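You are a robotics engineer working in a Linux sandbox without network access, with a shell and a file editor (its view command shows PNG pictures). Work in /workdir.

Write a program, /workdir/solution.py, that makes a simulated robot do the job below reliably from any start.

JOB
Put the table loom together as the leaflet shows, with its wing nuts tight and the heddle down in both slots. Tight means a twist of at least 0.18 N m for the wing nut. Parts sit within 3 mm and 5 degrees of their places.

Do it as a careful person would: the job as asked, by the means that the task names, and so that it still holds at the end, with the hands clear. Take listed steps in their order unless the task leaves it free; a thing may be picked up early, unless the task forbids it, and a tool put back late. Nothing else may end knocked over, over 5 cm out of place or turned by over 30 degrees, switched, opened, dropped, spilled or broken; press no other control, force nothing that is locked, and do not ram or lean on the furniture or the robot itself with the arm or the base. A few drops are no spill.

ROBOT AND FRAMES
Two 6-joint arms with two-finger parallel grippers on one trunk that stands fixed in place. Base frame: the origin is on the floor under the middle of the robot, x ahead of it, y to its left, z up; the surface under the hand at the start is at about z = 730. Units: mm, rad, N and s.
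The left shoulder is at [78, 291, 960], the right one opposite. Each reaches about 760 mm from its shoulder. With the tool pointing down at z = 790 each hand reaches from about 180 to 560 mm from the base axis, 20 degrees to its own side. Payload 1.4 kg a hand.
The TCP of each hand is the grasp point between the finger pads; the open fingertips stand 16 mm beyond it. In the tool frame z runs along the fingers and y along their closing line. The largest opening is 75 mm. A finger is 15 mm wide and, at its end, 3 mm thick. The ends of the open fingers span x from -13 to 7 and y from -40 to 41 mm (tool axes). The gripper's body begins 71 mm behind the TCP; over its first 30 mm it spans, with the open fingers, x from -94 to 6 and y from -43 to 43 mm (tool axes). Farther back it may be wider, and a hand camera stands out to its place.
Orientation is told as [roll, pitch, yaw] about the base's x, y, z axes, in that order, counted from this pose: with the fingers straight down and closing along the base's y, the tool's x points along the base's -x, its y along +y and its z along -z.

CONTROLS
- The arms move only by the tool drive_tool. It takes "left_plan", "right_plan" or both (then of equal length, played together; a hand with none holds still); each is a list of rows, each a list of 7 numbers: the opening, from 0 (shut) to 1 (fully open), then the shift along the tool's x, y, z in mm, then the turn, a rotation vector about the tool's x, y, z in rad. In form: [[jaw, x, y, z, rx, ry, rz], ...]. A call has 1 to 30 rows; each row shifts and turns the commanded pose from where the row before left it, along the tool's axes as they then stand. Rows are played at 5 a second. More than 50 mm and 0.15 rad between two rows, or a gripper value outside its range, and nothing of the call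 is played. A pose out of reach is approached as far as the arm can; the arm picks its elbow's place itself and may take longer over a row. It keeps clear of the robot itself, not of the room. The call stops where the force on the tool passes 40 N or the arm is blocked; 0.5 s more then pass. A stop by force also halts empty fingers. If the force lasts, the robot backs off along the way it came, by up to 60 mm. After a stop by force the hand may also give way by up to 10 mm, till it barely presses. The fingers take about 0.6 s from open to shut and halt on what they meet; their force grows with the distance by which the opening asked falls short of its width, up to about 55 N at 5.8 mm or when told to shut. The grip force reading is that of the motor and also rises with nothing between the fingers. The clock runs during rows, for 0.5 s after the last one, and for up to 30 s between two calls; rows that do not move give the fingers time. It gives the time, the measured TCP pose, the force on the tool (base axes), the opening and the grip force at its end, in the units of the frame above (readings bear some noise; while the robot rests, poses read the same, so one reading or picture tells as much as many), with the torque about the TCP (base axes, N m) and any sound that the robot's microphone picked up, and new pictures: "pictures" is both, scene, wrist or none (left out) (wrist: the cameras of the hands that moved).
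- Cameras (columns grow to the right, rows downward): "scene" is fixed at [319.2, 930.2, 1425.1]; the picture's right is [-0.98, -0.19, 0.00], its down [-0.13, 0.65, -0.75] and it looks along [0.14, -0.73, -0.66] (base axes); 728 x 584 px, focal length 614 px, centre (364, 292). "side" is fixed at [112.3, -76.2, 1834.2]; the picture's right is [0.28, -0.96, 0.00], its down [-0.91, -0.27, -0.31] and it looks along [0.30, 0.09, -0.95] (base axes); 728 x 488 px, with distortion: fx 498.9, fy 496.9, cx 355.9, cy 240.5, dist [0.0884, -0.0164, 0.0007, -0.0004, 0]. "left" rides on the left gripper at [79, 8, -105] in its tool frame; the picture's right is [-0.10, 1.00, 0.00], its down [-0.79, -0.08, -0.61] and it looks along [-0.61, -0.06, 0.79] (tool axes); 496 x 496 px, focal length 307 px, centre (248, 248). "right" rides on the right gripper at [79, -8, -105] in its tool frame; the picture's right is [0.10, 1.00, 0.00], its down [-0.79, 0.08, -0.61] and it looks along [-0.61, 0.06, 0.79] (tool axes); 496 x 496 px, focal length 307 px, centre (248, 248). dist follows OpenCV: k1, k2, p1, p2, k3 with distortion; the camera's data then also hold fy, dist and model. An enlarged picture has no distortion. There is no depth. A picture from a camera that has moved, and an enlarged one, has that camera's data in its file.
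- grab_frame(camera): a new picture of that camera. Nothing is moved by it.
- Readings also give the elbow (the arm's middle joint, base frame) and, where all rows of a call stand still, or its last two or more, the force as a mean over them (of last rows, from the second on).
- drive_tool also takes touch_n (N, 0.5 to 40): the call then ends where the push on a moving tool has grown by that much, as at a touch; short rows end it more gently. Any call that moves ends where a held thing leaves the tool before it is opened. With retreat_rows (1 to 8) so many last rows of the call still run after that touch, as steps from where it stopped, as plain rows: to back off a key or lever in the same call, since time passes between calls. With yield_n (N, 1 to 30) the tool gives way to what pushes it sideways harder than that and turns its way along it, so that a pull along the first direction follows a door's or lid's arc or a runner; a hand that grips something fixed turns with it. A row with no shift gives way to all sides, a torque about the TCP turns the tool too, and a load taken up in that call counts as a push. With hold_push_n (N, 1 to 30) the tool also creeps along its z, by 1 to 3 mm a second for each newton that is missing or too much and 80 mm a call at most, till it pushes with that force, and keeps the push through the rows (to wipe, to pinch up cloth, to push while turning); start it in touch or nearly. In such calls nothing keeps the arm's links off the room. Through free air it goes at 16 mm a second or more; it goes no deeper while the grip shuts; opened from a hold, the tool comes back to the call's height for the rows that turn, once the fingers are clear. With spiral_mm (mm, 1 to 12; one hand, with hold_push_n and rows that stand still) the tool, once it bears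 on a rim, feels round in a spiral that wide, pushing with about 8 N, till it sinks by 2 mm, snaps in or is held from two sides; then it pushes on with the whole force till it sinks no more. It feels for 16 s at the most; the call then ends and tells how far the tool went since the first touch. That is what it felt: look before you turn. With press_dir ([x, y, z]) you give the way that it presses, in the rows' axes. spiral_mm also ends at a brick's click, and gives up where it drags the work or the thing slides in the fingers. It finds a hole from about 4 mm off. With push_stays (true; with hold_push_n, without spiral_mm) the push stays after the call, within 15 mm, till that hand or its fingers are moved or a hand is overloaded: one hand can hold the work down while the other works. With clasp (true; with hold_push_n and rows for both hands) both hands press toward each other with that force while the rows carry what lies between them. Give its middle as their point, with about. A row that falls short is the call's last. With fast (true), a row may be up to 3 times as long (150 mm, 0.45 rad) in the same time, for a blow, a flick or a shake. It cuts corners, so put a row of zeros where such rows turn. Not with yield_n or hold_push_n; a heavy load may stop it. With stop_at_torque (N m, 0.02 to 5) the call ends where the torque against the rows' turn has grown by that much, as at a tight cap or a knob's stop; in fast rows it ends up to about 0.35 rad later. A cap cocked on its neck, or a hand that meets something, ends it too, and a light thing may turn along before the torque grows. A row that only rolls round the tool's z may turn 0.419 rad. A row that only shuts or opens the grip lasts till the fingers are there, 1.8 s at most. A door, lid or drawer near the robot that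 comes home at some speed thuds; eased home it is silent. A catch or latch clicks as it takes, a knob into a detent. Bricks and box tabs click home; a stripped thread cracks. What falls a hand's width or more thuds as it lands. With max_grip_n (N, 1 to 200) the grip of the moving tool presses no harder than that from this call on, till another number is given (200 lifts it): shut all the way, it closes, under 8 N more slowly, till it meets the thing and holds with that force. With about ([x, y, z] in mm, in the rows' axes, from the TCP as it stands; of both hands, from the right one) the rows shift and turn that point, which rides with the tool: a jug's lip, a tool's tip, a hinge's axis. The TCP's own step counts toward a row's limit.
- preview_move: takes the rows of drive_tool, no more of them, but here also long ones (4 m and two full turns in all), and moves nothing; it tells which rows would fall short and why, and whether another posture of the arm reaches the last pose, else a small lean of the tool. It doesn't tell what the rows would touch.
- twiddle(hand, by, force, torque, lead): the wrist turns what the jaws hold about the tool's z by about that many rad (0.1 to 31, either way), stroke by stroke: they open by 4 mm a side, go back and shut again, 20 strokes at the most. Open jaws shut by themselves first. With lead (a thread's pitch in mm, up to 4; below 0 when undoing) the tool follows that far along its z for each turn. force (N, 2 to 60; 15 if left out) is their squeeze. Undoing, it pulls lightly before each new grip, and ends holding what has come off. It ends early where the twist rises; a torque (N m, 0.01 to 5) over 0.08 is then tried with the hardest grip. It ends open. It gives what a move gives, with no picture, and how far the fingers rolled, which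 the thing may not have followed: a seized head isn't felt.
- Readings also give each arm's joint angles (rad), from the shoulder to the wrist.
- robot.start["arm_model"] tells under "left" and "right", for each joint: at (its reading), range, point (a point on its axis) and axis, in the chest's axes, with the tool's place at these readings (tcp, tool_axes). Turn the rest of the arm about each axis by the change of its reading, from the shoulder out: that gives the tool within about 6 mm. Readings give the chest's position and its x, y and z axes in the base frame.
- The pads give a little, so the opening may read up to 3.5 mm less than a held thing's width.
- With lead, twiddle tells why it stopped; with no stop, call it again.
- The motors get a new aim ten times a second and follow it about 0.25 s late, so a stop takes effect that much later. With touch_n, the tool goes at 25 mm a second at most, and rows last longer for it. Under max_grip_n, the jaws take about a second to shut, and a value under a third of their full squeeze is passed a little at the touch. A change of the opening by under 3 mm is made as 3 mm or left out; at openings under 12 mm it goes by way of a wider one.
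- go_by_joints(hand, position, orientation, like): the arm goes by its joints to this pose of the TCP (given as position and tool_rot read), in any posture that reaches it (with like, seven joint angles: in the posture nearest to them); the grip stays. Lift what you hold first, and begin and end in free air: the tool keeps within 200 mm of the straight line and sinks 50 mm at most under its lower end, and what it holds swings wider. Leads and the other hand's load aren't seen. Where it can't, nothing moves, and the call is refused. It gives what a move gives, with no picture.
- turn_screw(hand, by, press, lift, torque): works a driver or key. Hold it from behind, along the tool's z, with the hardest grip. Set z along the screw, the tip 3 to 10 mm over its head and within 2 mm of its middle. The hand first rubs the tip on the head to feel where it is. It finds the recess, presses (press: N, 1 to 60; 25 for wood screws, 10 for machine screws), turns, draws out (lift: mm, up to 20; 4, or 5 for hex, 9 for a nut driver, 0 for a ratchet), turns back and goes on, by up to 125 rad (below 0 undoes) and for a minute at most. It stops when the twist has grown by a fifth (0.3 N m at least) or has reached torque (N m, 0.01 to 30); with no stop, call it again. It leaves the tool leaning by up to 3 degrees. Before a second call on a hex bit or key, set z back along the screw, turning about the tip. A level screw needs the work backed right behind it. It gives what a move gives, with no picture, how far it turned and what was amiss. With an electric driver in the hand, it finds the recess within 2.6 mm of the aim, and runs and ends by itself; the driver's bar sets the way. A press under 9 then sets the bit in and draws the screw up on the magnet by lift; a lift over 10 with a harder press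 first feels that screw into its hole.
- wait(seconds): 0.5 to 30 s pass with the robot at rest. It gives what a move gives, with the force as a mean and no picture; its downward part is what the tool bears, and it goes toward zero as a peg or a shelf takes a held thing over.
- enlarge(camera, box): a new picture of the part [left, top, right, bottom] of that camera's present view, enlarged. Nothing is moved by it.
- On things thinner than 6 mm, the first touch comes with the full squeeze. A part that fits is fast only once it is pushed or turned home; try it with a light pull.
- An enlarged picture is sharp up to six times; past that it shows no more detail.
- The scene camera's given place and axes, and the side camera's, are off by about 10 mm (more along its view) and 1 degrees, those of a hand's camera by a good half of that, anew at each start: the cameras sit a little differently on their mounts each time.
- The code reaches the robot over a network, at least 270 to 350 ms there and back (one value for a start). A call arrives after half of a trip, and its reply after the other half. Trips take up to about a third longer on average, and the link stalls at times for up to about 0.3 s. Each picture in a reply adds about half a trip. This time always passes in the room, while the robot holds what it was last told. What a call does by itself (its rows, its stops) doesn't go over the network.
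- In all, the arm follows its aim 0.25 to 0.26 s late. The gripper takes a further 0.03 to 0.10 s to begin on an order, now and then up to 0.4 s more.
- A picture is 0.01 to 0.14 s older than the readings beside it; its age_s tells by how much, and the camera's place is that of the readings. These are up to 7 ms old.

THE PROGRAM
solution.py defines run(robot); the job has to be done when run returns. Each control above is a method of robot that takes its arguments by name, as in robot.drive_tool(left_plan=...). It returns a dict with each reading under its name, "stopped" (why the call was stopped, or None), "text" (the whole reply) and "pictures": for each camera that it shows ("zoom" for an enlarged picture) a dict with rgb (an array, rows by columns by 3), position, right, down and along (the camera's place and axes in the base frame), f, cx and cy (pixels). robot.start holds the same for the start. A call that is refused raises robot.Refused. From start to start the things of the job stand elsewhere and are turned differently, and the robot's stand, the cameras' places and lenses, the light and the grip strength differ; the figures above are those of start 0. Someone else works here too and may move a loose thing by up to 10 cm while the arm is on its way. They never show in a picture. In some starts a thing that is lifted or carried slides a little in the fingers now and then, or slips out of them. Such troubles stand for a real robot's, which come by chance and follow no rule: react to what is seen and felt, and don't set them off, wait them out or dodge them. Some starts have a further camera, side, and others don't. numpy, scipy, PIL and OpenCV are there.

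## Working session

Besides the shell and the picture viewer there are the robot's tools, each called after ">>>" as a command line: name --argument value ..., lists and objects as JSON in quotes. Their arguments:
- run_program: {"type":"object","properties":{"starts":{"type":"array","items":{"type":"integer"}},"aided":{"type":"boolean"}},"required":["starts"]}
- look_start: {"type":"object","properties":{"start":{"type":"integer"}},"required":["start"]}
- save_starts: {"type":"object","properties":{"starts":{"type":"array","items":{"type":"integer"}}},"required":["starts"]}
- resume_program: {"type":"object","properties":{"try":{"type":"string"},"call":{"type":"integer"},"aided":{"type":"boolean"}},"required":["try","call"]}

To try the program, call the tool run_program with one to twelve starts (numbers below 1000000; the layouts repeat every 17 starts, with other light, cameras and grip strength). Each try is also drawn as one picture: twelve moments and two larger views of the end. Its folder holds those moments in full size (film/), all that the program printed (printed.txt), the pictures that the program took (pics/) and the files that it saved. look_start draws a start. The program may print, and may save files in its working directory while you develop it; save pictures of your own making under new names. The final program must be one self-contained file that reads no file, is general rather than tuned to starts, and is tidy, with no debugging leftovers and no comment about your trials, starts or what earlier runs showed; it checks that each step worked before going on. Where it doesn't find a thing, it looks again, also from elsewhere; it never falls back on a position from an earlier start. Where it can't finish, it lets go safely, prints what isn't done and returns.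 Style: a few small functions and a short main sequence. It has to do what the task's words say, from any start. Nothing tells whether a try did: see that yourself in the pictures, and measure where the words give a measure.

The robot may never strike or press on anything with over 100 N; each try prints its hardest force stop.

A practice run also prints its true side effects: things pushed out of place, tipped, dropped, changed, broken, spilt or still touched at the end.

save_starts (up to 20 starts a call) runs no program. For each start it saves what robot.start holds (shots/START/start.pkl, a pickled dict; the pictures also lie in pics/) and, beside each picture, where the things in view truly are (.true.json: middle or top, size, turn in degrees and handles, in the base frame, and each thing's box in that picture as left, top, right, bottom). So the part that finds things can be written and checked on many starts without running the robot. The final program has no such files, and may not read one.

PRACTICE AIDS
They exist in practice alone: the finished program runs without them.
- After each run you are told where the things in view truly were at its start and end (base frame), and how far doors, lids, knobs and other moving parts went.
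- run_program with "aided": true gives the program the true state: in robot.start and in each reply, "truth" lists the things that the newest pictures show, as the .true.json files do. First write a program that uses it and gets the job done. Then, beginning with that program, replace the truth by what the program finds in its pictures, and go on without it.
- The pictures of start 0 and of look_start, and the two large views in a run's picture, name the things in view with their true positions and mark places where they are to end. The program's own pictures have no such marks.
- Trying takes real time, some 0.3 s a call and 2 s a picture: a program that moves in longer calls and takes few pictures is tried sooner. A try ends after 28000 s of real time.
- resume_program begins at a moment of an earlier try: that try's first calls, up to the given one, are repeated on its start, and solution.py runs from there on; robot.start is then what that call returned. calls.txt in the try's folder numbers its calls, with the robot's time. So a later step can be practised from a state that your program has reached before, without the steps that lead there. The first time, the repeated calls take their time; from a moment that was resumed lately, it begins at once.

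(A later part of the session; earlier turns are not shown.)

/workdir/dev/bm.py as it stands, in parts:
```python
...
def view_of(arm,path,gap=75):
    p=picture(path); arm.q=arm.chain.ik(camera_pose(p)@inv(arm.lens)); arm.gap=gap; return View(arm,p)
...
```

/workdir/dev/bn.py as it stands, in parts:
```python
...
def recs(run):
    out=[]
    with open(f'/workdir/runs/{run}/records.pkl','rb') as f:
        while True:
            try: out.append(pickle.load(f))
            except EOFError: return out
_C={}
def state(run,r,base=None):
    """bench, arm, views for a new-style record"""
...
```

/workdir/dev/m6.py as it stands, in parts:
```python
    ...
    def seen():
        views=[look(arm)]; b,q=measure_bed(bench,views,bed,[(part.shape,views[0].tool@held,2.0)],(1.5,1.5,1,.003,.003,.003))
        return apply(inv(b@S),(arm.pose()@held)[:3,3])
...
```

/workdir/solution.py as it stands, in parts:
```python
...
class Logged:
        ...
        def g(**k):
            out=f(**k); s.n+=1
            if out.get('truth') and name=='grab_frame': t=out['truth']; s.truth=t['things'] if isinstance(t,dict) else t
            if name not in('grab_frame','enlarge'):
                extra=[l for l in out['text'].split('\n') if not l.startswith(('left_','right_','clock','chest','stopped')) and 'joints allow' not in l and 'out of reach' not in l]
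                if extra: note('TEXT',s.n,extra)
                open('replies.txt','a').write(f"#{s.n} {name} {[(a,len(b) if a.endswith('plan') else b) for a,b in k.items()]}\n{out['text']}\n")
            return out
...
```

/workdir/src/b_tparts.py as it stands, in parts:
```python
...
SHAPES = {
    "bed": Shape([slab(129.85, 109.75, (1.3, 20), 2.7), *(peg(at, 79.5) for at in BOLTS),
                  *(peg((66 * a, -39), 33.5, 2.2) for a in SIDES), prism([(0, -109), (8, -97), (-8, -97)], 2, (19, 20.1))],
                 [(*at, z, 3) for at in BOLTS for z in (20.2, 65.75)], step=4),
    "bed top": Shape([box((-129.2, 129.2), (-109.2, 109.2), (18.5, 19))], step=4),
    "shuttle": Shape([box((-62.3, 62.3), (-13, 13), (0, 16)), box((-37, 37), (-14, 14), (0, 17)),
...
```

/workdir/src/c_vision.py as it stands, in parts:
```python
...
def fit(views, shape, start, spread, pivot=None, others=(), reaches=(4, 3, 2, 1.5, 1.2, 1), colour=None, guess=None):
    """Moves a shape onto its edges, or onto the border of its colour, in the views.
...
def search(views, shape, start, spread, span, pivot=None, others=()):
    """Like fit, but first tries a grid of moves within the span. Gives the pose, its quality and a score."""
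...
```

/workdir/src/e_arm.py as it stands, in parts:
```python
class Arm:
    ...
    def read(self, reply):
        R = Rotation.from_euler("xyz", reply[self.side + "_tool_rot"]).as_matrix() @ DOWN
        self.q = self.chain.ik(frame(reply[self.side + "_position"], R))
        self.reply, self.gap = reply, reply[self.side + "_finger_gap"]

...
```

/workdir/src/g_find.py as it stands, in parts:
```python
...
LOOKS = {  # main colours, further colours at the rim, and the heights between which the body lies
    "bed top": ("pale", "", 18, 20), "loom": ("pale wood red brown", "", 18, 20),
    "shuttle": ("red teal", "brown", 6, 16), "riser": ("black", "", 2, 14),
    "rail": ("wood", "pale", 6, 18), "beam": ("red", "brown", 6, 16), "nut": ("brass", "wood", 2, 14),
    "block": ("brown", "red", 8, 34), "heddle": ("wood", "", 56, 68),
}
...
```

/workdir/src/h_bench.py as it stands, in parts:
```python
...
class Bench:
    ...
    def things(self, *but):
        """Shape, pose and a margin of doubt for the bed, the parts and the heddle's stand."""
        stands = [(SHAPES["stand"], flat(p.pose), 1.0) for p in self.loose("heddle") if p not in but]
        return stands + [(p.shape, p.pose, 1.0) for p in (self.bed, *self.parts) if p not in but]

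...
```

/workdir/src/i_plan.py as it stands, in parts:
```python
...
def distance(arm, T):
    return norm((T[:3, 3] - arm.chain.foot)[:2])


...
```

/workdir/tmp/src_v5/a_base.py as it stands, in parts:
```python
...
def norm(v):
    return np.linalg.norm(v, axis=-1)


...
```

View /workdir/tmp/a.png

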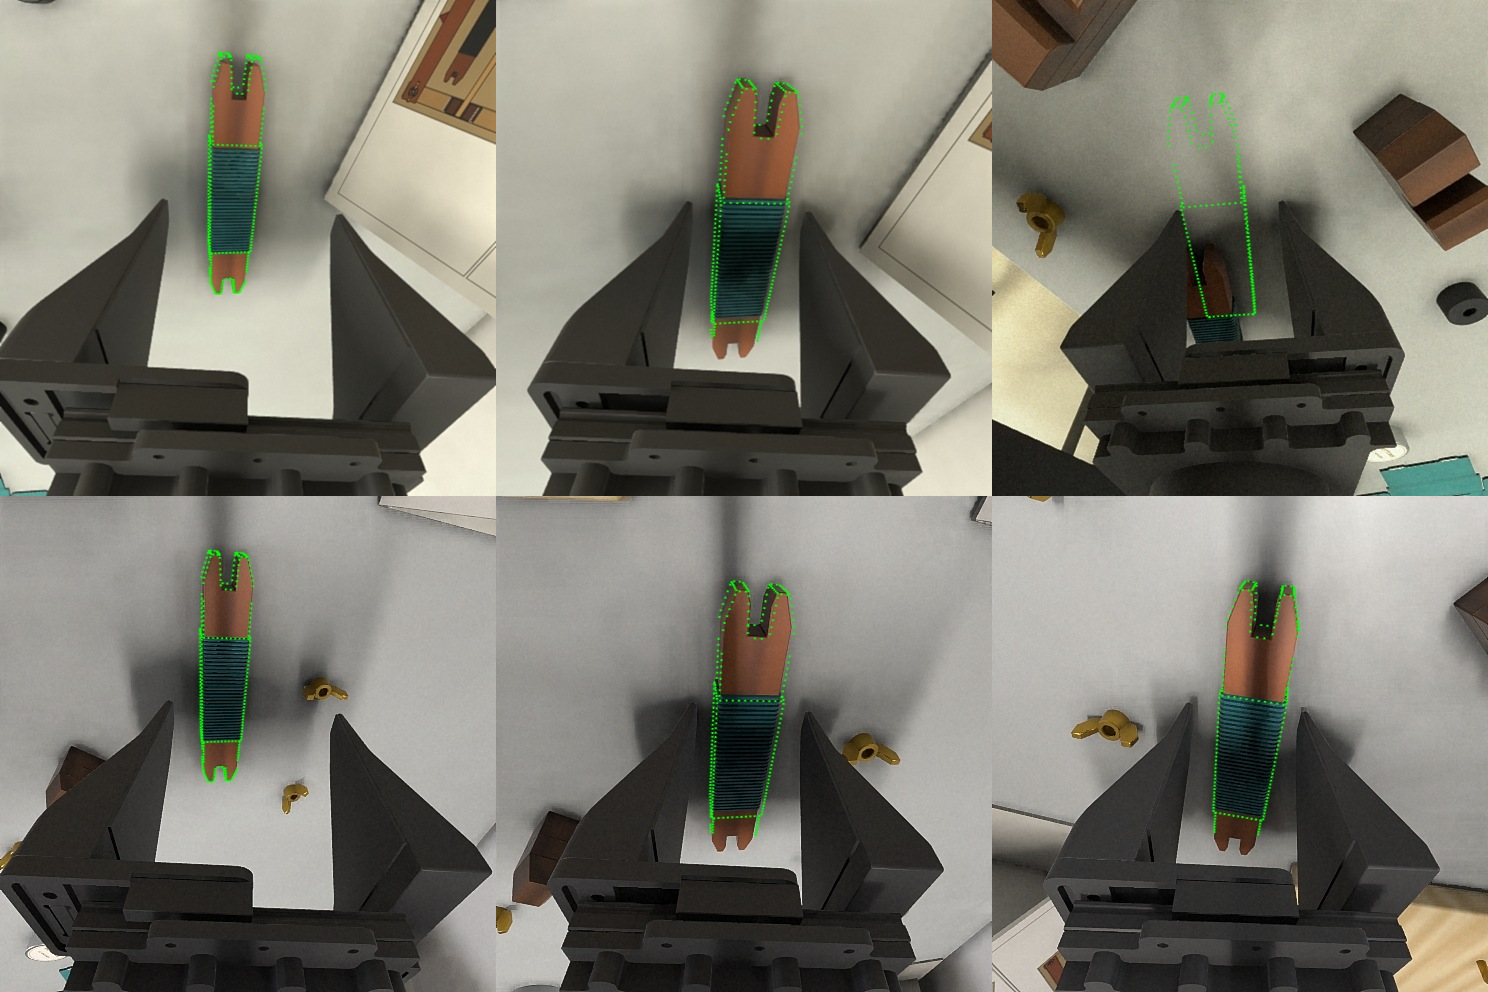

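```bash
cd /workdir; cat > dev/z1.py <<'E'
exec(open('/workdir/dev/bn.py').read())
import re
num=lambda s:[float(x) for x in re.findall(r'-?\d+\.?\d*',s)]
for run in sys.argv[1:]:
    R=[r for r in recs(run) if r['tag']=='inspect']; L=open(f'runs/{run}/notes.txt').read().split('\n'); k=-1; last=None; seen=set()
    for i,l in enumerate(L):
        if l.startswith('inspect'): k+=1
        if l.startswith('at grasp'): last=(k,num(l))
        if l.startswith('   held') and last:
            r=R[last[0]]; g=last[1]; last=None; key=(r['side'],*np.round(r['pose'][:2,3]/30))
            if key in seen: continue
            seen.add(key)
            b,arm,vs=state(run,r); S=SHAPES[r['kind']]; part=min(b.parts,key=lambda p:norm((p.pose-r['pose'])[:3,3])); others=b.things(part)
            T,q,_=search(vs,S,r['pose'],(5,5,4,.001,.001,.25),(9,5,6,0,0,4/S.radius),None,others); z1=T[2,3]-r['pose'][2,3]; z2=q2=0
            if S.radius<60:
                v2=view_of(arm,_C[run][1][r['views'][0][0]],r['views'][0][1])
                T2,q2,_=fit([v2],S,r['pose'],(5,5,4,.001,.001,.25),None,others,(8,6,4,3,2,2,1.5),guess=T); z2=T2[2,3]-r['pose'][2,3]
            h=num(l)
            print(run[-4:],r['kind'],r['side'][0],f"d={distance(arm,r['pose']):.0f} lvl={r['pose'][2,3]-730:.1f} q {r['quality']:.2f}->{q:.2f} z {z1:.1f} zoom {z2:.1f} q {q2:.2f} | miss z {g[2]:.1f} F {g[-1]} held z {h[3]:.1f} x {h[1]:.1f} gap {h[-1]}",flush=True)
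E
python dev/z1.py 039_start170{1,2,3,4} > tmp/o1.txt & python dev/z1.py 039_start170{5,6,7,8} > tmp/o2.txt; wait; cat tmp/o1.txt tmp/o2.txt
```

```text
1701 shuttle r d=513 lvl=-0.1 q 0.40->0.63 z -6.1 zoom 0.0 q 0.00 | miss z 0.4 F 0.8 held z 4.2 x -1.1 gap 27.3
1701 riser r d=360 lvl=-0.1 q 0.64->0.67 z -1.2 zoom -0.7 q 0.53 | miss z -1.7 F 1.0 held z 4.4 x -1.7 gap 21.9
1701 riser r d=371 lvl=-0.0 q 0.63->0.68 z -1.9 zoom -1.2 q 0.54 | miss z -0.2 F 1.6 held z 1.0 x -0.2 gap 22.1
1702 shuttle r d=535 lvl=1.3 q 0.37->0.63 z -6.2 zoom 0.0 q 0.00 | miss z -1.4 F 1.7 held z 4.7 x -2.8 gap 27.5
1702 shuttle r d=215 lvl=-0.0 q 0.54->0.74 z -3.2 zoom 0.0 q 0.00 | miss z -0.6 F 1.4 held z 2.0 x -1.9 gap 27.5
1702 riser r d=480 lvl=-0.1 q 0.52->0.63 z -2.1 zoom -1.5 q 0.56 | miss z 0.1 F 2.0 held z 1.3 x -1.6 gap 22.0
1702 riser r d=377 lvl=-0.0 q 0.49->0.50 z -0.7 zoom -0.2 q 0.48 | miss z -0.3 F 2.7 held z 0.7 x 1.5 gap 22.8
1702 riser r d=374 lvl=0.0 q 0.57->0.56 z -0.5 zoom 0.1 q 0.48 | miss z -1.1 F 0.9 held z 0.8 x 0.0 gap 22.2
1702 riser l d=309 lvl=1.5 q 0.46->0.46 z -0.2 zoom 0.5 q 0.37 | miss z -1.4 F 2.0 held z 0.6 x -0.4 gap 22.5
1702 riser r d=426 lvl=-0.1 q 0.44->0.70 z -3.5 zoom -2.9 q 0.62 | miss z -0.1 F 0.6 held z 2.9 x -2.1 gap 22.8
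1702 riser l d=351 lvl=0.4 q 0.48->0.50 z 1.3 zoom 1.3 q 0.47 | miss z -1.4 F 4.2 held z 0.4 x 2.0 gap 22.8
1702 riser l d=340 lvl=-0.0 q 0.61->0.65 z -1.2 zoom -1.1 q 0.51 | miss z -1.2 F 2.2 held z 2.3 x -1.0 gap 22.8
1702 riser l d=360 lvl=-0.1 q 0.63->0.69 z -2.0 zoom -1.5 q 0.55 | miss z -0.2 F 1.7 held z 1.5 x -0.2 gap 22.0
1703 shuttle r d=575 lvl=-6.0 q 0.68->0.68 z -0.5 zoom 0.0 q 0.00 | miss z -1.8 F 3.8 held z 1.6 x 0.1 gap 27.5
1703 shuttle r d=454 lvl=-0.1 q 0.39->0.61 z -4.5 zoom 0.0 q 0.00 | miss z -1.1 F 1.7 held z 3.7 x -0.6 gap 27.5
1703 riser r d=398 lvl=-0.1 q 0.52->0.68 z -3.4 zoom -3.3 q 0.57 | miss z -1.5 F 1.2 held z 2.4 x -3.1 gap 22.0
1703 riser r d=241 lvl=-0.0 q 0.67->0.71 z -1.0 zoom -0.8 q 0.60 | miss z 0.1 F 1.5 held z 0.4 x -1.4 gap 22.7
1703 riser l d=501 lvl=0.7 q 0.58->0.64 z 1.9 zoom 2.1 q 0.62 | miss z -1.3 F 2.5 held z -0.2 x 0.4 gap 22.9
1703 riser l d=353 lvl=0.0 q 0.56->0.60 z 1.4 zoom 1.3 q 0.53 | miss z -1.1 F 2.8 held z -0.0 x 0.1 gap 22.9
1704 shuttle r d=494 lvl=-0.1 q 0.36->0.70 z -5.2 zoom 0.0 q 0.00 | miss z 0.8 F 1.6 held z 1.7 x -4.0 gap 27.5
1704 shuttle l d=407 lvl=0.8 q 0.58->0.62 z 1.5 zoom 0.0 q 0.00 | miss z -1.5 F 4.3 held z 1.2 x 0.8 gap 27.5
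1704 riser l d=207 lvl=-0.0 q 0.62->0.64 z -1.2 zoom -0.6 q 0.56 | miss z 0.4 F 2.0 held z 0.5 x -0.3 gap 22.4
1704 riser r d=535 lvl=0.3 q 0.54->0.71 z -4.1 zoom -3.6 q 0.56 | miss z -1.3 F 1.4 held z 3.2 x -3.1 gap 22.4
1704 riser r d=491 lvl=-0.1 q 0.61->0.71 z -2.4 zoom -1.5 q 0.56 | miss z -0.6 F 1.2 held z 2.2 x -3.3 gap 22.1
1704 riser l d=394 lvl=2.0 q 0.50->0.54 z 1.4 zoom 1.7 q 0.52 | miss z -1.5 F 4.6 held z 0.2 x 2.3 gap 21.8
1704 riser r d=413 lvl=0.5 q 0.57->0.58 z 0.7 zoom 1.3 q 0.55 | miss z -1.2 F 2.3 held z 0.4 x 0.4 gap 22.4
1704 riser r d=403 lvl=0.8 q 0.61->0.62 z 1.0 zoom 1.2 q 0.54 | miss z -1.2 F 3.6 held z 0.2 x 0.3 gap 22.4
1704 riser r d=230 lvl=0.4 q 0.67->0.68 z 0.1 zoom 0.8 q 0.53 | miss z -1.1 F 1.4 held z 0.1 x -0.2 gap 22.1
1704 riser l d=345 lvl=1.2 q 0.50->0.54 z 1.6 zoom 1.9 q 0.53 | miss z -1.6 F 3.1 held z 0.2 x 0.3 gap 22.4
1704 riser l d=358 lvl=1.5 q 0.52->0.56 z 1.5 zoom 1.3 q 0.50 | miss z -1.4 F 4.6 held z 0.1 x 1.5 gap 22.8
1704 riser l d=364 lvl=1.5 q 0.53->0.56 z 1.3 zoom 1.5 q 0.50 | miss z -1.5 F 3.5 held z 0.2 x 2.4 gap 22.1
1705 shuttle r d=569 lvl=1.5 q 0.48->0.72 z -2.8 zoom 0.0 q 0.00 | miss z -2.1 F -0.3 held z 7.7 x -1.2 gap 27.6
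1705 shuttle r d=368 lvl=0.1 q 0.61->0.60 z 0.0 zoom 0.0 q 0.00 | miss z -1.3 F 4.7 held z 0.1 x 0.1 gap 27.6
1705 riser l d=358 lvl=-0.0 q 0.55->0.56 z 0.0 zoom 0.2 q 0.53 | miss z -0.6 F 1.4 held z 0.5 x 1.0 gap 22.3
1705 riser l d=360 lvl=0.2 q 0.59->0.63 z -1.5 zoom -1.1 q 0.50 | miss z -1.3 F 1.1 held z 2.6 x 0.5 gap 22.3
1705 riser r d=326 lvl=-0.1 q 0.58->0.58 z -0.8 zoom -0.4 q 0.48 | miss z -1.1 F 1.5 held z 0.7 x 0.0 gap 22.8
1705 riser l d=363 lvl=-0.0 q 0.59->0.60 z -0.9 zoom -0.7 q 0.51 | miss z -0.3 F 0.8 held z 1.1 x -0.5 gap 22.1
1706 shuttle r d=443 lvl=-0.3 q 0.48->0.66 z -2.1 zoom 0.0 q 0.00 | miss z -0.7 F 1.9 held z 0.9 x -1.7 gap 27.5
1706 riser r d=324 lvl=-0.0 q 0.62->0.65 z -1.0 zoom -0.6 q 0.52 | miss z 0.1 F 1.4 held z 0.5 x -0.5 gap 22.7
1706 riser r d=368 lvl=-0.0 q 0.60->0.68 z -1.6 zoom -1.2 q 0.56 | miss z -0.1 F 2.2 held z 1.1 x -2.1 gap 22.7
1707 shuttle r d=437 lvl=-0.2 q 0.43->0.64 z -2.4 zoom 0.0 q 0.00 | miss z -0.2 F 1.1 held z 1.7 x 0.9 gap 27.2
1707 riser r d=413 lvl=0.3 q 0.57->0.68 z -2.1 zoom -1.6 q 0.54 | miss z -1.4 F 1.6 held z 2.2 x -0.5 gap 22.0
1707 riser r d=367 lvl=-0.0 q 0.59->0.66 z -1.6 zoom -0.7 q 0.56 | miss z -0.2 F 2.7 held z 1.1 x -1.0 gap 22.0
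1707 riser l d=423 lvl=0.6 q 0.59->0.61 z 0.8 zoom 1.4 q 0.49 | miss z -1.3 F 3.7 held z 0.4 x 1.5 gap 22.4
1707 riser l d=367 lvl=-0.0 q 0.61->0.62 z -0.9 zoom -0.3 q 0.52 | miss z -1.5 F 2.0 held z 1.6 x -0.4 gap 22.4
1708 shuttle r d=376 lvl=-0.2 q 0.63->0.69 z -1.1 zoom 0.0 q 0.00 | miss z -0.8 F 2.2 held z 1.7 x -1.2 gap 27.4
1708 riser r d=549 lvl=-4.2 q 0.75->0.75 z -0.4 zoom -0.1 q 0.62 | miss z -0.2 F 1.0 held z 0.3 x -0.1 gap 22.8
1708 riser r d=372 lvl=-0.0 q 0.67->0.70 z -1.3 zoom -1.1 q 0.62 | miss z 0.2 F 0.6 held z 0.9 x -1.6 gap 22.8
```

```bash
cd /workdir; cat > dev/z2.py <<'E'
exec(open('/workdir/dev/bn.py').read())
import time
D=[]
for run in sys.argv[1:]:
    seen=set()
    for r in recs(run):
        if r['tag']!='inspect' or r['quality']<.2: continue
        key=(r['side'],r['views'][0][1]>70,*np.round(r['pose'][:2,3]/30))
        if key in seen or (r['kind']=='riser' and len(seen)>14): continue
        seen.add(key)
        b,arm,vs=state(run,r); S=SHAPES[r['kind']]; part=min(b.parts,key=lambda p:norm((p.pose-r['pose'])[:3,3])); others=b.things(part); sp=(5,5,4,.001,.001,.25)
        t=time.time(); A=search(vs,S,r['pose'],sp,(9,5,6,0,0,4/S.radius),None,others); t1=time.time()
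        B=search(vs,S,r['pose'],sp,(9,7,0,0,0,4/S.radius),None,others); t2=time.time()
        X=fit(vs,S,r['pose'],(6,6,3,.001,.001,.25),others=others,reaches=(8,6,4,3,3,2),colour=' '.join(LOOKS[r['kind']][:2]))[0]
        C=fit(vs,S,r['pose'],sp,None,others,guess=X); t3=time.time()
        print(run[-4:],r['kind'],r['views'][0][1],f"q {r['quality']:.2f} A {A[1]:.2f} B {B[1]:.2f} C {C[1]:.2f} zA {A[0][2,3]-r['pose'][2,3]:.1f}",(B[0]-A[0])[:3,3],(C[0]-A[0])[:3,3],f't {t1-t:.2f} {t2-t1:.2f} {t3-t2:.2f}',flush=True)
E
python dev/z2.py 039_start170{1,2,3} > tmp/o1.txt & python dev/z2.py 039_start170{4,5,6} > tmp/o2.txt; wait; cat tmp/o1.txt tmp/o2.txt
```

```text
1701 shuttle 75.0 q 0.44 A 0.74 B 0.74 C 0.65 zA -5.1 [-0.    0.    0.01] [ 0.02 -0.01 -0.03] t 0.48 0.21 0.10
1701 shuttle 48.0 q 0.40 A 0.63 B 0.62 C 0.55 zA -6.1 [-0.    0.02  0.04] [ 0.01 -0.04 -0.23] t 0.35 0.20 0.11
1701 riser 75.0 q 0.69 A 0.71 B 0.71 C 0.66 zA -1.6 [-0.  0. -0.] [-0.07  0.12 -0.29] t 0.17 0.11 0.10
1701 riser 44.0 q 0.64 A 0.67 B 0.67 C 0.62 zA -1.2 [-0.    0.   -0.01] [-0.05  0.08 -0.11] t 0.20 0.15 0.10
1701 riser 43.9 q 0.67 A 0.70 B 0.70 C 0.65 zA -1.7 [-0.03 -0.03  0.09] [ 0.1   0.11 -0.28] t 0.29 0.18 0.10
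1701 riser 74.9 q 0.70 A 0.73 B 0.73 C 0.68 zA -1.8 [ 0. -0.  0.] [-0.05  0.1  -0.26] t 0.23 0.16 0.12
1702 shuttle 75.0 q 0.40 A 0.58 B 0.58 C 0.47 zA -4.7 [-0.03  0.02  0.06] [-0.06  0.06  0.16] t 0.29 0.30 0.18
1702 shuttle 50.0 q 0.28 A 0.51 B 0.52 C 0.42 zA -5.7 [-0.06  0.03  0.29] [ 0.03 -0.01  0.  ] t 0.48 0.24 0.12
1702 shuttle 48.5 q 0.58 A 0.71 B 0.71 C 0.61 zA -2.2 [-0. -0.  0.] [-0.02 -0.03  0.04] t 0.36 0.24 0.20
1702 shuttle 75.0 q 0.59 A 0.69 B 0.69 C 0.58 zA 4.2 [0.04 0.07 0.06] [0.03 0.05 0.04] t 0.42 0.24 0.12
1702 shuttle 75.0 q 0.67 A 0.75 B 0.75 C 0.66 zA -1.9 [-0. -0.  0.] [-0.02 -0.02  0.05] t 0.36 0.21 0.21
1702 shuttle 48.0 q 0.54 A 0.74 B 0.69 C 0.58 zA -3.2 [-0.64 -1.82  1.51] [-0.64 -1.81  1.48] t 0.38 0.23 0.12
1702 riser 74.5 q 0.69 A 0.74 B 0.74 C 0.67 zA -2.1 [-0.01  0.   -0.01] [-0.09  0.07 -0.26] t 0.34 0.20 0.11
1702 riser 43.5 q 0.52 A 0.63 B 0.63 C 0.57 zA -2.1 [0.01 0.   0.01] [-0.1   0.08 -0.14] t 0.25 0.14 0.11
1702 riser 44.0 q 0.69 A 0.69 B 0.69 C 0.63 zA -0.3 [-0.   -0.    0.01] [ 0.06  0.06 -0.12] t 0.28 0.19 0.11
1702 riser 75.0 q 0.70 A 0.74 B 0.74 C 0.69 zA -1.4 [ 0. -0. -0.] [ 0.06 -0.07 -0.21] t 0.17 0.19 0.12
1702 riser 44.0 q 0.69 A 0.72 B 0.73 C 0.67 zA 0.4 [ 0.   -0.   -0.01] [ 0.01 -0.01 -0.05] t 0.24 0.18 0.12
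1702 riser 75.0 q 0.71 A 0.71 B 0.70 C 0.65 zA 0.1 [-0. -0.  0.] [ 0.02 -0.   -0.07] t 0.34 0.19 0.11
1702 riser 75.0 q 0.62 A 0.63 B 0.64 C 0.58 zA 1.6 [-0.05  0.03  0.16] [-0.    0.06  0.17] t 0.18 0.13 0.15
1702 riser 44.0 q 0.46 A 0.46 B 0.46 C 0.40 zA -0.2 [ 0. -0. -0.] [ 0.01 -0.02 -0.09] t 0.22 0.19 0.16
1702 riser 44.5 q 0.69 A 0.70 B 0.70 C 0.64 zA 1.2 [ 0.01  0.   -0.01] [ 0.03  0.01 -0.03] t 0.26 0.18 0.18
1703 shuttle 75.0 q 0.34 A 0.73 B 0.73 C 0.64 zA -6.3 [-0. -0. -0.] [ 0.01  0.01 -0.  ] t 0.47 0.22 0.12
1703 shuttle 48.0 q 0.68 A 0.71 B 0.69 C 0.61 zA -6.0 [ 0.   -0.06  0.11] [ 0.04 -0.   -0.04] t 0.39 0.22 0.17
1703 shuttle 48.0 q 0.68 A 0.68 B 0.68 C 0.57 zA -0.5 [ 0.04 -0.   -0.  ] [ 0.03  0.01 -0.02] t 0.34 0.21 0.12
1703 shuttle 48.4 q 0.51 A 0.65 B 0.65 C 0.54 zA -2.2 [ 0.01 -0.01  0.01] [ 0.05 -0.03 -0.08] t 0.37 0.25 0.12
1703 shuttle 75.0 q 0.46 A 0.71 B 0.71 C 0.61 zA -4.4 [-0.04  0.03  0.03] [ 0.02 -0.   -0.03] t 0.26 0.18 0.16
1703 riser 75.0 q 0.66 A 0.75 B 0.74 C 0.69 zA -3.2 [-0.03  0.    0.06] [ 0.23  0.05 -0.44] t 0.21 0.17 0.14
1703 riser 44.0 q 0.52 A 0.70 B 0.70 C 0.64 zA -3.4 [ 0.04  0.05 -0.08] [ 0.11  0.02 -0.14] t 0.32 0.13 0.16
1703 riser 44.0 q 0.71 A 0.73 B 0.73 C 0.68 zA -1.7 [-0. -0.  0.] [ 0.09  0.04 -0.15] t 0.22 0.21 0.16
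1703 riser 75.0 q 0.76 A 0.76 B 0.76 C 0.71 zA -0.5 [ 0.  0. -0.] [ 0.02  0.02 -0.04] t 0.20 0.20 0.11
1703 riser 44.0 q 0.67 A 0.71 B 0.70 C 0.65 zA -1.0 [ 0.03 -0.03 -0.01] [ 0.07  0.08 -0.11] t 0.20 0.16 0.12
1703 riser 43.8 q 0.67 A 0.70 B 0.70 C 0.65 zA -1.6 [ 0.01 -0.   -0.01] [ 0.17  0.02 -0.24] t 0.22 0.13 0.11
1703 riser 75.0 q 0.71 A 0.75 B 0.74 C 0.70 zA 2.3 [-0.06 -0.05  0.14] [0.01 0.01 0.01] t 0.25 0.18 0.13
1703 riser 44.0 q 0.58 A 0.64 B 0.64 C 0.58 zA 1.9 [-0.   -0.    0.01] [-0.01 -0.    0.04] t 0.28 0.20 0.11
1703 riser 43.8 q 0.68 A 0.71 B 0.70 C 0.64 zA 1.7 [ 0.    0.01 -0.01] [-0.07 -0.03  0.2 ] t 0.25 0.18 0.11
1703 riser 74.8 q 0.69 A 0.71 B 0.71 C 0.64 zA 1.4 [-0.   -0.01  0.01] [ 0.02  0.01 -0.01] t 0.28 0.15 0.12
1704 shuttle 75.1 q 0.41 A 0.74 B 0.74 C 0.64 zA -6.6 [ 0.01  0.07 -0.08] [ 0.02  0.11 -0.14] t 0.49 0.20 0.10
1704 shuttle 47.9 q 0.36 A 0.70 B 0.70 C 0.61 zA -5.2 [-0.01 -0.04  0.02] [ 0.01 -0.01  0.01] t 0.34 0.20 0.11
1704 shuttle 47.6 q 0.73 A 0.75 B 0.75 C 0.67 zA 1.4 [ 0.03 -0.07 -0.05] [-0.   -0.01  0.01] t 0.41 0.31 0.14
1704 shuttle 75.1 q 0.60 A 0.67 B 0.67 C 0.57 zA 2.9 [0. 0. 0.] [ 0.01 -0.04 -0.01] t 0.40 0.22 0.11
1704 shuttle 47.9 q 0.58 A 0.62 B 0.58 C 0.54 zA 1.5 [-0.06  0.01 -0.87] [ 0.01 -0.02 -0.12] t 0.30 0.19 0.20
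1704 riser 74.5 q 0.70 A 0.72 B 0.72 C 0.65 zA -1.1 [ 0.    0.   -0.01] [ 0.05  0.12 -0.27] t 0.22 0.14 0.11
1704 riser 43.5 q 0.62 A 0.64 B 0.64 C 0.58 zA -1.2 [-0.01  0.    0.  ] [ 0.01  0.06 -0.07] t 0.34 0.19 0.12
1704 riser 44.5 q 0.69 A 0.70 B 0.70 C 0.63 zA 1.2 [-0.01  0.01 -0.02] [0.01 0.   0.05] t 0.26 0.19 0.11
1704 riser 74.5 q 0.63 A 0.74 B 0.74 C 0.67 zA -3.8 [ 0.01 -0.01  0.02] [-0.18  0.18 -0.54] t 0.19 0.14 0.14
1704 riser 43.5 q 0.54 A 0.71 B 0.70 C 0.65 zA -4.1 [-0.04  0.04 -0.08] [-0.19  0.18 -0.33] t 0.17 0.19 0.12
1704 riser 43.5 q 0.68 A 0.70 B 0.70 C 0.64 zA 2.1 [ 0.    0.01 -0.02] [ 0.03  0.1  -0.19] t 0.26 0.20 0.11
1704 riser 74.5 q 0.74 A 0.79 B 0.78 C 0.74 zA -2.4 [ 0.04 -0.05  0.12] [-0.14  0.11 -0.38] t 0.19 0.13 0.13
1704 riser 43.5 q 0.61 A 0.71 B 0.71 C 0.66 zA -2.4 [ 0. -0.  0.] [-0.13  0.12 -0.22] t 0.20 0.17 0.12
1704 riser 44.2 q 0.64 A 0.64 B 0.64 C 0.59 zA 1.1 [ 0.   -0.   -0.01] [-0.1   0.08  0.24] t 0.23 0.14 0.12
1704 riser 75.1 q 0.64 A 0.71 B 0.71 C 0.10 zA 3.1 [-0. -0.  0.] [ 0.32  5.09 -3.27] t 0.30 0.21 0.12
1705 shuttle 74.9 q 0.57 A 0.65 B 0.65 C 0.54 zA -2.4 [ 0.   -0.01 -0.01] [-0.03  0.08  0.13] t 0.49 0.23 0.16
1705 shuttle 49.9 q 0.28 A 0.55 B 0.54 C 0.46 zA -6.8 [-0.05  0.02  0.24] [ 0.04 -0.04 -0.19] t 0.41 0.26 0.12
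1705 shuttle 48.5 q 0.64 A 0.31 B 0.31 C 0.22 zA 3.6 [-1.16 -0.32  0.28] [0.6  0.22 0.24] t 0.39 0.20 0.12
1705 shuttle 74.9 q 0.65 A 0.71 B 0.71 C 0.60 zA 2.3 [ 0. -0.  0.] [ 0.   -0.    0.05] t 0.45 0.26 0.12
1705 shuttle 48.0 q 0.61 A 0.60 B 0.61 C 0.52 zA 0.0 [-0.03  0.04  0.3 ] [-0.02  0.07  0.49] t 0.37 0.22 0.12
1705 riser 74.9 q 0.66 A 0.66 B 0.66 C 0.60 zA -0.1 [-0.   -0.   -0.01] [-0.01  0.01  0.03] t 0.17 0.18 0.10
1705 riser 43.9 q 0.55 A 0.56 B 0.56 C 0.49 zA 0.0 [-0. -0. -0.] [-0.08 -0.06 -0.11] t 0.27 0.18 0.11
1705 riser 44.4 q 0.71 A 0.71 B 0.71 C 0.64 zA -0.6 [ 0.    0.   -0.01] [ 0.05  0.02 -0.14] t 0.26 0.19 0.12
1705 riser 74.9 q 0.76 A 0.77 B 0.77 C 0.71 zA -0.9 [-0.    0.    0.01] [ 0.07  0.02 -0.15] t 0.19 0.18 0.18
1705 riser 43.7 q 0.71 A 0.72 B 0.72 C 0.66 zA -0.6 [-0.02 -0.    0.01] [ 0.05  0.05 -0.12] t 0.26 0.17 0.21
1705 riser 74.6 q 0.66 A 0.66 B 0.66 C 0.60 zA -0.6 [ 0.    0.   -0.01] [-0.04 -0.03  0.09] t 0.24 0.15 0.12
1705 riser 43.7 q 0.58 A 0.58 B 0.58 C 0.53 zA -0.8 [-0.  0.  0.] [ 0.01 -0.02  0.  ] t 0.33 0.14 0.11
1705 riser 43.7 q 0.66 A 0.71 B 0.71 C 0.65 zA 2.9 [-0.    0.    0.01] [ 0.   -0.02 -0.  ] t 0.30 0.15 0.11
1705 riser 74.6 q 0.74 A 0.75 B 0.75 C 0.70 zA -0.9 [-0.   -0.   -0.01] [-0.06 -0.1  -0.25] t 0.34 0.15 0.13
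1706 shuttle 75.0 q 0.59 A 0.72 B 0.72 C 0.64 zA -2.3 [-0.01  0.    0.01] [ 0.04  0.   -0.03] t 0.36 0.20 0.13
1706 shuttle 48.0 q 0.48 A 0.66 B 0.66 C 0.57 zA -2.1 [-0.02  0.    0.01] [-0.02  0.    0.02] t 0.46 0.23 0.12
1706 riser 74.6 q 0.73 A 0.74 B 0.74 C 0.69 zA -0.6 [-0.01 -0.    0.01] [ 0.11  0.01 -0.24] t 0.30 0.16 0.11
1706 riser 43.5 q 0.62 A 0.65 B 0.65 C 0.61 zA -1.0 [-0. -0.  0.] [ 0.01  0.03 -0.02] t 0.23 0.17 0.12
1706 riser 43.7 q 0.71 A 0.72 B 0.72 C 0.67 zA -0.4 [ 0.02 -0.   -0.03] [ 0.01  0.   -0.01] t 0.24 0.18 0.12
1706 riser 74.7 q 0.69 A 0.71 B 0.71 C 0.66 zA -1.1 [ 0.03  0.   -0.05] [ 0.12  0.02 -0.2 ] t 0.31 0.21 0.18
```

```bash
cd /workdir; ls; wc -l src/*.py; ls runs | tail -20; nproc; free -m
```

```text
build.sh
dev
mont.py
pics
runs
shots
solution.py
src
start0
tmp
   87 src/a_base.py
   13 src/a_debug.py
  100 src/b_shape.py
   50 src/b_tparts.py
  183 src/c_vision.py
   63 src/d_chain.py
  112 src/e_arm.py
   63 src/f_calib.py
  110 src/g_find.py
  228 src/h_bench.py
  141 src/i_plan.py
  296 src/j_work.py
  107 src/k_nuts.py
  103 src/l_far.py
   77 src/m_main.py
 1733 total
034_start15
034_start16
034_start3
034_start4
034_start5
034_start7
034_start8
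034_start9
035_start16
036_start16
037_start16
038_start16
039_start1701
039_start1702
039_start1703
039_start1704
039_start1705
039_start1706
039_start1707
039_start1708
2
               total        used        free      shared  buff/cache   available
Mem:            3984         346        3332          13         567        3638
Swap:              0           0           0
```

```bash
cd /workdir; cat src/a_base.py src/a_debug.py src/b_shape.py src/b_tparts.py
```

```text
"""Puts the table loom together.

Both hand cameras find the parts by colour and measure them by fitting their outlines.
Views of the bed calibrate the arms. Each part is then picked, lined up by sight, put
in its place and checked. Units: mm, rad, N. A pose is a 4 x 4 matrix in the base frame.
"""
from contextlib import suppress
from functools import cache
from itertools import islice, product

import cv2
import numpy as np
from scipy.optimize import least_squares, linear_sum_assignment
from scipy.spatial import ConvexHull
from scipy.spatial.transform import Rotation

TABLE = 730.0
PI = np.pi
DOWN = np.diag([-1.0, 1.0, -1.0])


class Trouble(Exception):
    """A step did not work out."""


# ---------------------------------------------------------------- poses

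def rot(v):
    return cv2.Rodrigues(np.asarray(v, float))[0]


def rotvec(T):
    return Rotation.from_matrix(T[:3, :3]).as_rotvec()


def frame(p=(0, 0, 0), R=np.eye(3)):
    T = np.eye(4)
    T[:3, :3], T[:3, 3] = R, p
    return T


def shift(x=0.0, y=0.0, z=0.0, yaw=0.0):
    return frame((x, y, z), rot((0, 0, yaw)))


def inv(T):
    return frame(-T[:3, :3].T @ T[:3, 3], T[:3, :3].T)


def apply(T, p):
    return np.asarray(p, float) @ T[:3, :3].T + T[:3, 3]


def twist(d):
    return frame(d[:3], rot(d[3:]))


def untwist(T):
    return np.r_[T[:3, 3], rotvec(T)]


def wrap(angle, period=2 * PI):
    return (angle + period / 2) % period - period / 2


def yaw_of(T):
    return np.arctan2(T[1, 0], T[0, 0])


def norm(v):
    return np.linalg.norm(v, axis=-1)


def tool_pose(p, yaw, tilt=0.0):
    """Fingers down, the camera looking toward yaw; tilt swings the fingers that way too."""
    return frame(p, rot((0, 0, yaw)) @ rot((0, -tilt, 0)) @ DOWN)


def camera_pose(picture):
    axes = np.array([picture["right"], picture["down"], picture["along"]]).T
    return frame(picture["position"], Rotation.from_matrix(axes).as_matrix())


def between(A, B, t):
    return frame(A[:3, 3] + t * (B[:3, 3] - A[:3, 3]), A[:3, :3] @ rot(t * rotvec(inv(A) @ B)))


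import pickle, time  #dbg
np.set_printoptions(precision=2, suppress=True, linewidth=200)  #dbg
NOTES = []; QS = []  #dbg
def note(*a):  #dbg
    NOTES.append(' '.join(str(np.round(x, 2)) if isinstance(x, (float, np.floating)) else str(x) for x in a))  #dbg
    open('notes.txt', 'a').write(NOTES[-1] + '\n')  #dbg
DEG = np.array([1, 1, 1, 57.3, 57.3, 57.3]); SHOWN = [0]; SNAPS = [0]; GRASP = [np.eye(4)]  #dbg
def show(view, items, others=(), scale=1):  #dbg
    img = view.rgb.copy()  #dbg
    for k, (shape, T) in enumerate(items):  #dbg
        i, w = outline(view, shape, T, [*(o for o in others if o[0] is not shape), *hand_of(view, shape)])  #dbg
        for u in view.project(apply(T, shape.points[i])): cv2.circle(img, tuple(np.rint(u * 8).astype(int)), 4, [(0, 255, 0), (255, 0, 255), (0, 255, 255)][k % 3], -1, cv2.LINE_AA, 3)  #dbg
    SHOWN[0] += 1; cv2.imwrite(f'show_{SHOWN[0]:03d}.jpg', img[..., ::-1], [1, 93]); note('  show', SHOWN[0])  #dbg
# ---------------------------------------------------------------- shapes

def box(x, y, z):
    return np.array(list(product(x, y, z)), float)


def prism(outline, axis, span):
    return np.array([np.insert(np.array(p, float), axis, s) for p in outline for s in span])


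def lathe(profile, at=(0, 0), sides=16):
    angles = np.arange(sides) * 2 * PI / sides
    return np.array([(at[0] + r * np.cos(a), at[1] + r * np.sin(a), z) for r, z in profile for a in angles])


def slab(x, y, z, radius):
    """A box about the z axis whose upper and lower edges are rounded."""
    insets = radius * (1 - np.cos(np.arange(4) * PI / 6))
    return np.vstack([box((a - x, x - a), (a - y, y - a), (z[0] + b, z[1] - b)) for a, b in zip(insets, insets[::-1])])


def peg(at, top, radius=2.95):
    return lathe([(radius, 2), (radius, top - 2.5), (0.65 * radius, top)], at, 12)


def solid_edges(corners, step):
    """Face planes of a convex solid and points on its edges: place, direction, two normals, weight."""
    hull, rows = ConvexHull(corners), []
    normals = hull.equations[:, :3]
    for i, (triangle, neighbours) in enumerate(zip(hull.simplices, hull.neighbors)):
        for k, j in enumerate(neighbours):
            if j > i and normals[i] @ normals[j] < 0.9999:
                a, b = corners[np.delete(triangle, k)]
                length = norm(b - a)
                count = max(1, round(length / step))
                rows += [np.r_[a + (b - a) * (t + 0.5) / count, (b - a) / length, normals[i], normals[j],
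                               min(1, length / step)] for t in range(count)]
    return np.unique(hull.equations.round(4), axis=0), np.array(rows)


class Shape:
    """A union of convex solids. Holes add a rim to look for; plain solids only hide and collide."""

    def __init__(self, solids, holes=(), plain=(), step=3.0):
        self.solids, self.makeup = [*solids, *plain], (solids, holes, plain)
        self.planes, edges = zip(*(solid_edges(s, step) for s in self.solids))
        self.skin = np.vstack([e[:, :3] for e in edges])
        self.radius = norm(self.skin).max()
        rows = [self.uncovered(e, k) for k, e in enumerate(edges[:len(solids)])]
        angles = np.arange(16) * PI / 8
        c, s, o = np.cos(angles), np.sin(angles), np.zeros(16)
        rows += [np.c_[x + r * c, y + r * s, z + o, -s, c, o, o, o, o + 1, o, o, o - 1, o + 1] for x, y, z, r in holes]
        self.points, self.along, self.left, self.right, weight = np.split(np.vstack(rows), [3, 6, 9, 12], axis=1)
        self.weight, self.sharp = weight[:, 0], (self.left * self.right).sum(1) < 0.8

    def uncovered(self, e, own):
        for P in self.planes[:own] + self.planes[own + 1:]:
            depth = e[:, :3] @ P[:, :3].T + P[:, 3]
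            parallel = np.maximum(e[:, 6:9] @ P[:, :3].T, e[:, 9:12] @ P[:, :3].T) > 0.9
            flush = ((np.abs(depth) < 0.02) & parallel).any(1)
            e = e[depth.max(1) > np.where(flush, 0.02, -0.02)]
        return e

    def hides(self, eye, points, margin=0.0):
        ray = points - eye
        hit, end = np.zeros(len(points), bool), 1 - 1 / norm(ray)
        for P in self.planes:
            rate = ray @ P[:, :3].T
            t = (margin - P[:, :3] @ eye - P[:, 3]) / np.where(np.abs(rate) < 1e-9, 1e-9, rate)
            enter, leave = np.where(rate < 0, t, 0).max(1), np.where(rate >= 0, t, np.inf).min(1)
            hit |= enter < np.minimum(leave - 1e-3, end)
        return hit

    def distance(self, points, far=30.0):
        """Least distance of the points from this shape, at most far; negative inside."""
        best = far
        for corners, P in zip(self.solids, self.planes):
            near = points[((points > corners.min(0) - best) & (points < corners.max(0) + best)).all(1)]
            if len(near):
                best = min(best, (near @ P[:, :3].T + P[:, 3]).max(1).min())
        return best


def joined(items):
    """One shape made of several, each at its pose."""
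    solids, holes, plain = [], [], []
    for shape, T in items:
        solids += [apply(T, s) for s in shape.makeup[0]]
        holes += [(*apply(T, h[:3]), h[3]) for h in shape.makeup[1]]
        plain += [apply(T, s) for s in shape.makeup[2]]
    return Shape(solids, holes, plain, step=4)


def clearance(a, A, b, B):
    D = inv(A) @ B
    if norm(D[:3, 3]) > a.radius + b.radius + 30:
        return 30.0
    return min(a.distance(apply(D, b.skin)), b.distance(apply(inv(D), a.skin)))


SIDES = (-1, 1)
STAND = 8.0
BOLTS = [(105 * a, 85 * b) for a in SIDES for b in SIDES]
SHAPES = {
    "bed": Shape([slab(129.85, 109.75, (1.3, 20), 2.7), *(peg(at, 79.5) for at in BOLTS),
                  *(peg((66 * a, -39), 33.5, 2.2) for a in SIDES), prism([(0, -109), (8, -97), (-8, -97)], 2, (19, 20.1))],
                 [(*at, z, 3) for at in BOLTS for z in (20.2, 65.75)], step=4),
    "bed top": Shape([box((-129.2, 129.2), (-109.2, 109.2), (18.5, 19))], step=4),
    "shuttle": Shape([box((-62.3, 62.3), (-13, 13), (0, 16)), box((-37, 37), (-14, 14), (0, 17)),
                      *(prism([(58 * a, 3.6 * b), (58 * a, 13 * b), (66 * a, 13 * b), (77.5 * a, 9.2 * b), (77.5 * a, 5 * b)],
                              2, (0, 16)) for a in SIDES for b in SIDES)], step=2.5),
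    "riser": Shape([lathe([(11.5, 0), (12, 0.5), (12, 13.5), (11.5, 14)], sides=32)], [(0, 0, 13.8, 3.7)], step=2),
    "rail": Shape([box((-99.8, 99.8), (-11.9, 11.9), (0, 17.8)), *(peg((16 * a, 0), 32) for a in SIDES)],
                  [(85 * a, 0, 17.8, 3.55) for a in SIDES]),
    "beam": Shape([box((-120, 120), (-13, 13), (0, 16))], [(105 * a, 0, 16, 3.55) for a in SIDES],
                  [box((-66, 66), (-2.8, 2.8), (15, 22.5))]),
    "nut": Shape([lathe([(7.5, 0), (6.6, 9.8)], sides=24),
                  *(prism([(5 * a, 0.9), (11.9 * a, 3.2), (16.5 * a, 11.1), (15.4 * a, 18), (10.6 * a, 18),
                           (5.5 * a, 9.5)], 1, (-1.66, 1.66)) for a in SIDES)], [(0, 0, 9.8, 3.3)], step=1.2),
    "block": Shape([box((-25, 25), (-11, 11), (0, 28)),
                    *(prism([(4.6 * a, 27), (25 * a, 27), (25 * a, 28), (20 * a, 42), (7 * a, 42), (4.6 * a, 39)],
                            1, (-11, 11)) for a in SIDES)], step=2),
    "heddle": Shape([box((-116, 116), (-3.8, 3.8), (51, 68)), box((-81, 81), (-3, 3), (0, 9.5)),
                     *(box((80.5 * a, 88.7 * a), (-3, 3), (0, 52)) for a in SIDES)],
                    plain=[box((-81, 81), (-1, 1), (1, 52))]),
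    "stand": Shape([box((-80, 80), (-22, 22), (0, 8))], plain=[box((-70, 70), (-17, 17), (7, 26))]),
}
SHAPES["loom"] = SHAPES["bed top"]


@cache
def hand_shape(gap, with_camera=False):
    """The gripper in its tool frame: two fingers, their racks and the body."""
    tip = [(5.8, 0, 14.7), (5.5, 2.9, 14.7), (-4.9, 0, 14.7), (-4.9, 2.9, 14.7), (-17.3, 0, 0.9)]
    waist = [(6.9, 0.4, -12.9), (6.4, 7.4, -12.9), (-27.8, 0.4, -12.9), (-23.8, 5.9, -12.9)]
    root = [(9.2, 1.5, -46.1), (7.3, 20.4, -46.1), (-53.8, 1.5, -46.1), (-45.8, 16.3, -46.1)]
    heel = [(10, 1.5, -58), (8, 23, -58), (-60, 1.5, -58), (-60, 23, -58)]
    parts = [[np.array([(x, s * (gap / 2 + y), z) for x, y, z in part]) for s in SIDES]
             for part in (tip + waist, waist + root, root + heel)]
    wide = max(45, gap / 2 + 30)
    body = [box((-94, 8), (-wide, wide), (-101, -57)), box((-80, -8), (-36, 36), (-200, -100))]
    camera = [prism([(91, -101), (72, -116), (105, -119), (86, -134)], 1, (-22, 22)), box((-9, 85), (-14, 14), (-134, -118))]
    return Shape(parts[0] + parts[1], plain=parts[2] + body + camera * with_camera, step=2.5)


def hand_of(view, shape):
    hand = hand_shape(round(view.gap))
    return [] if shape is hand else [(hand, view.tool, 1.0)]
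```

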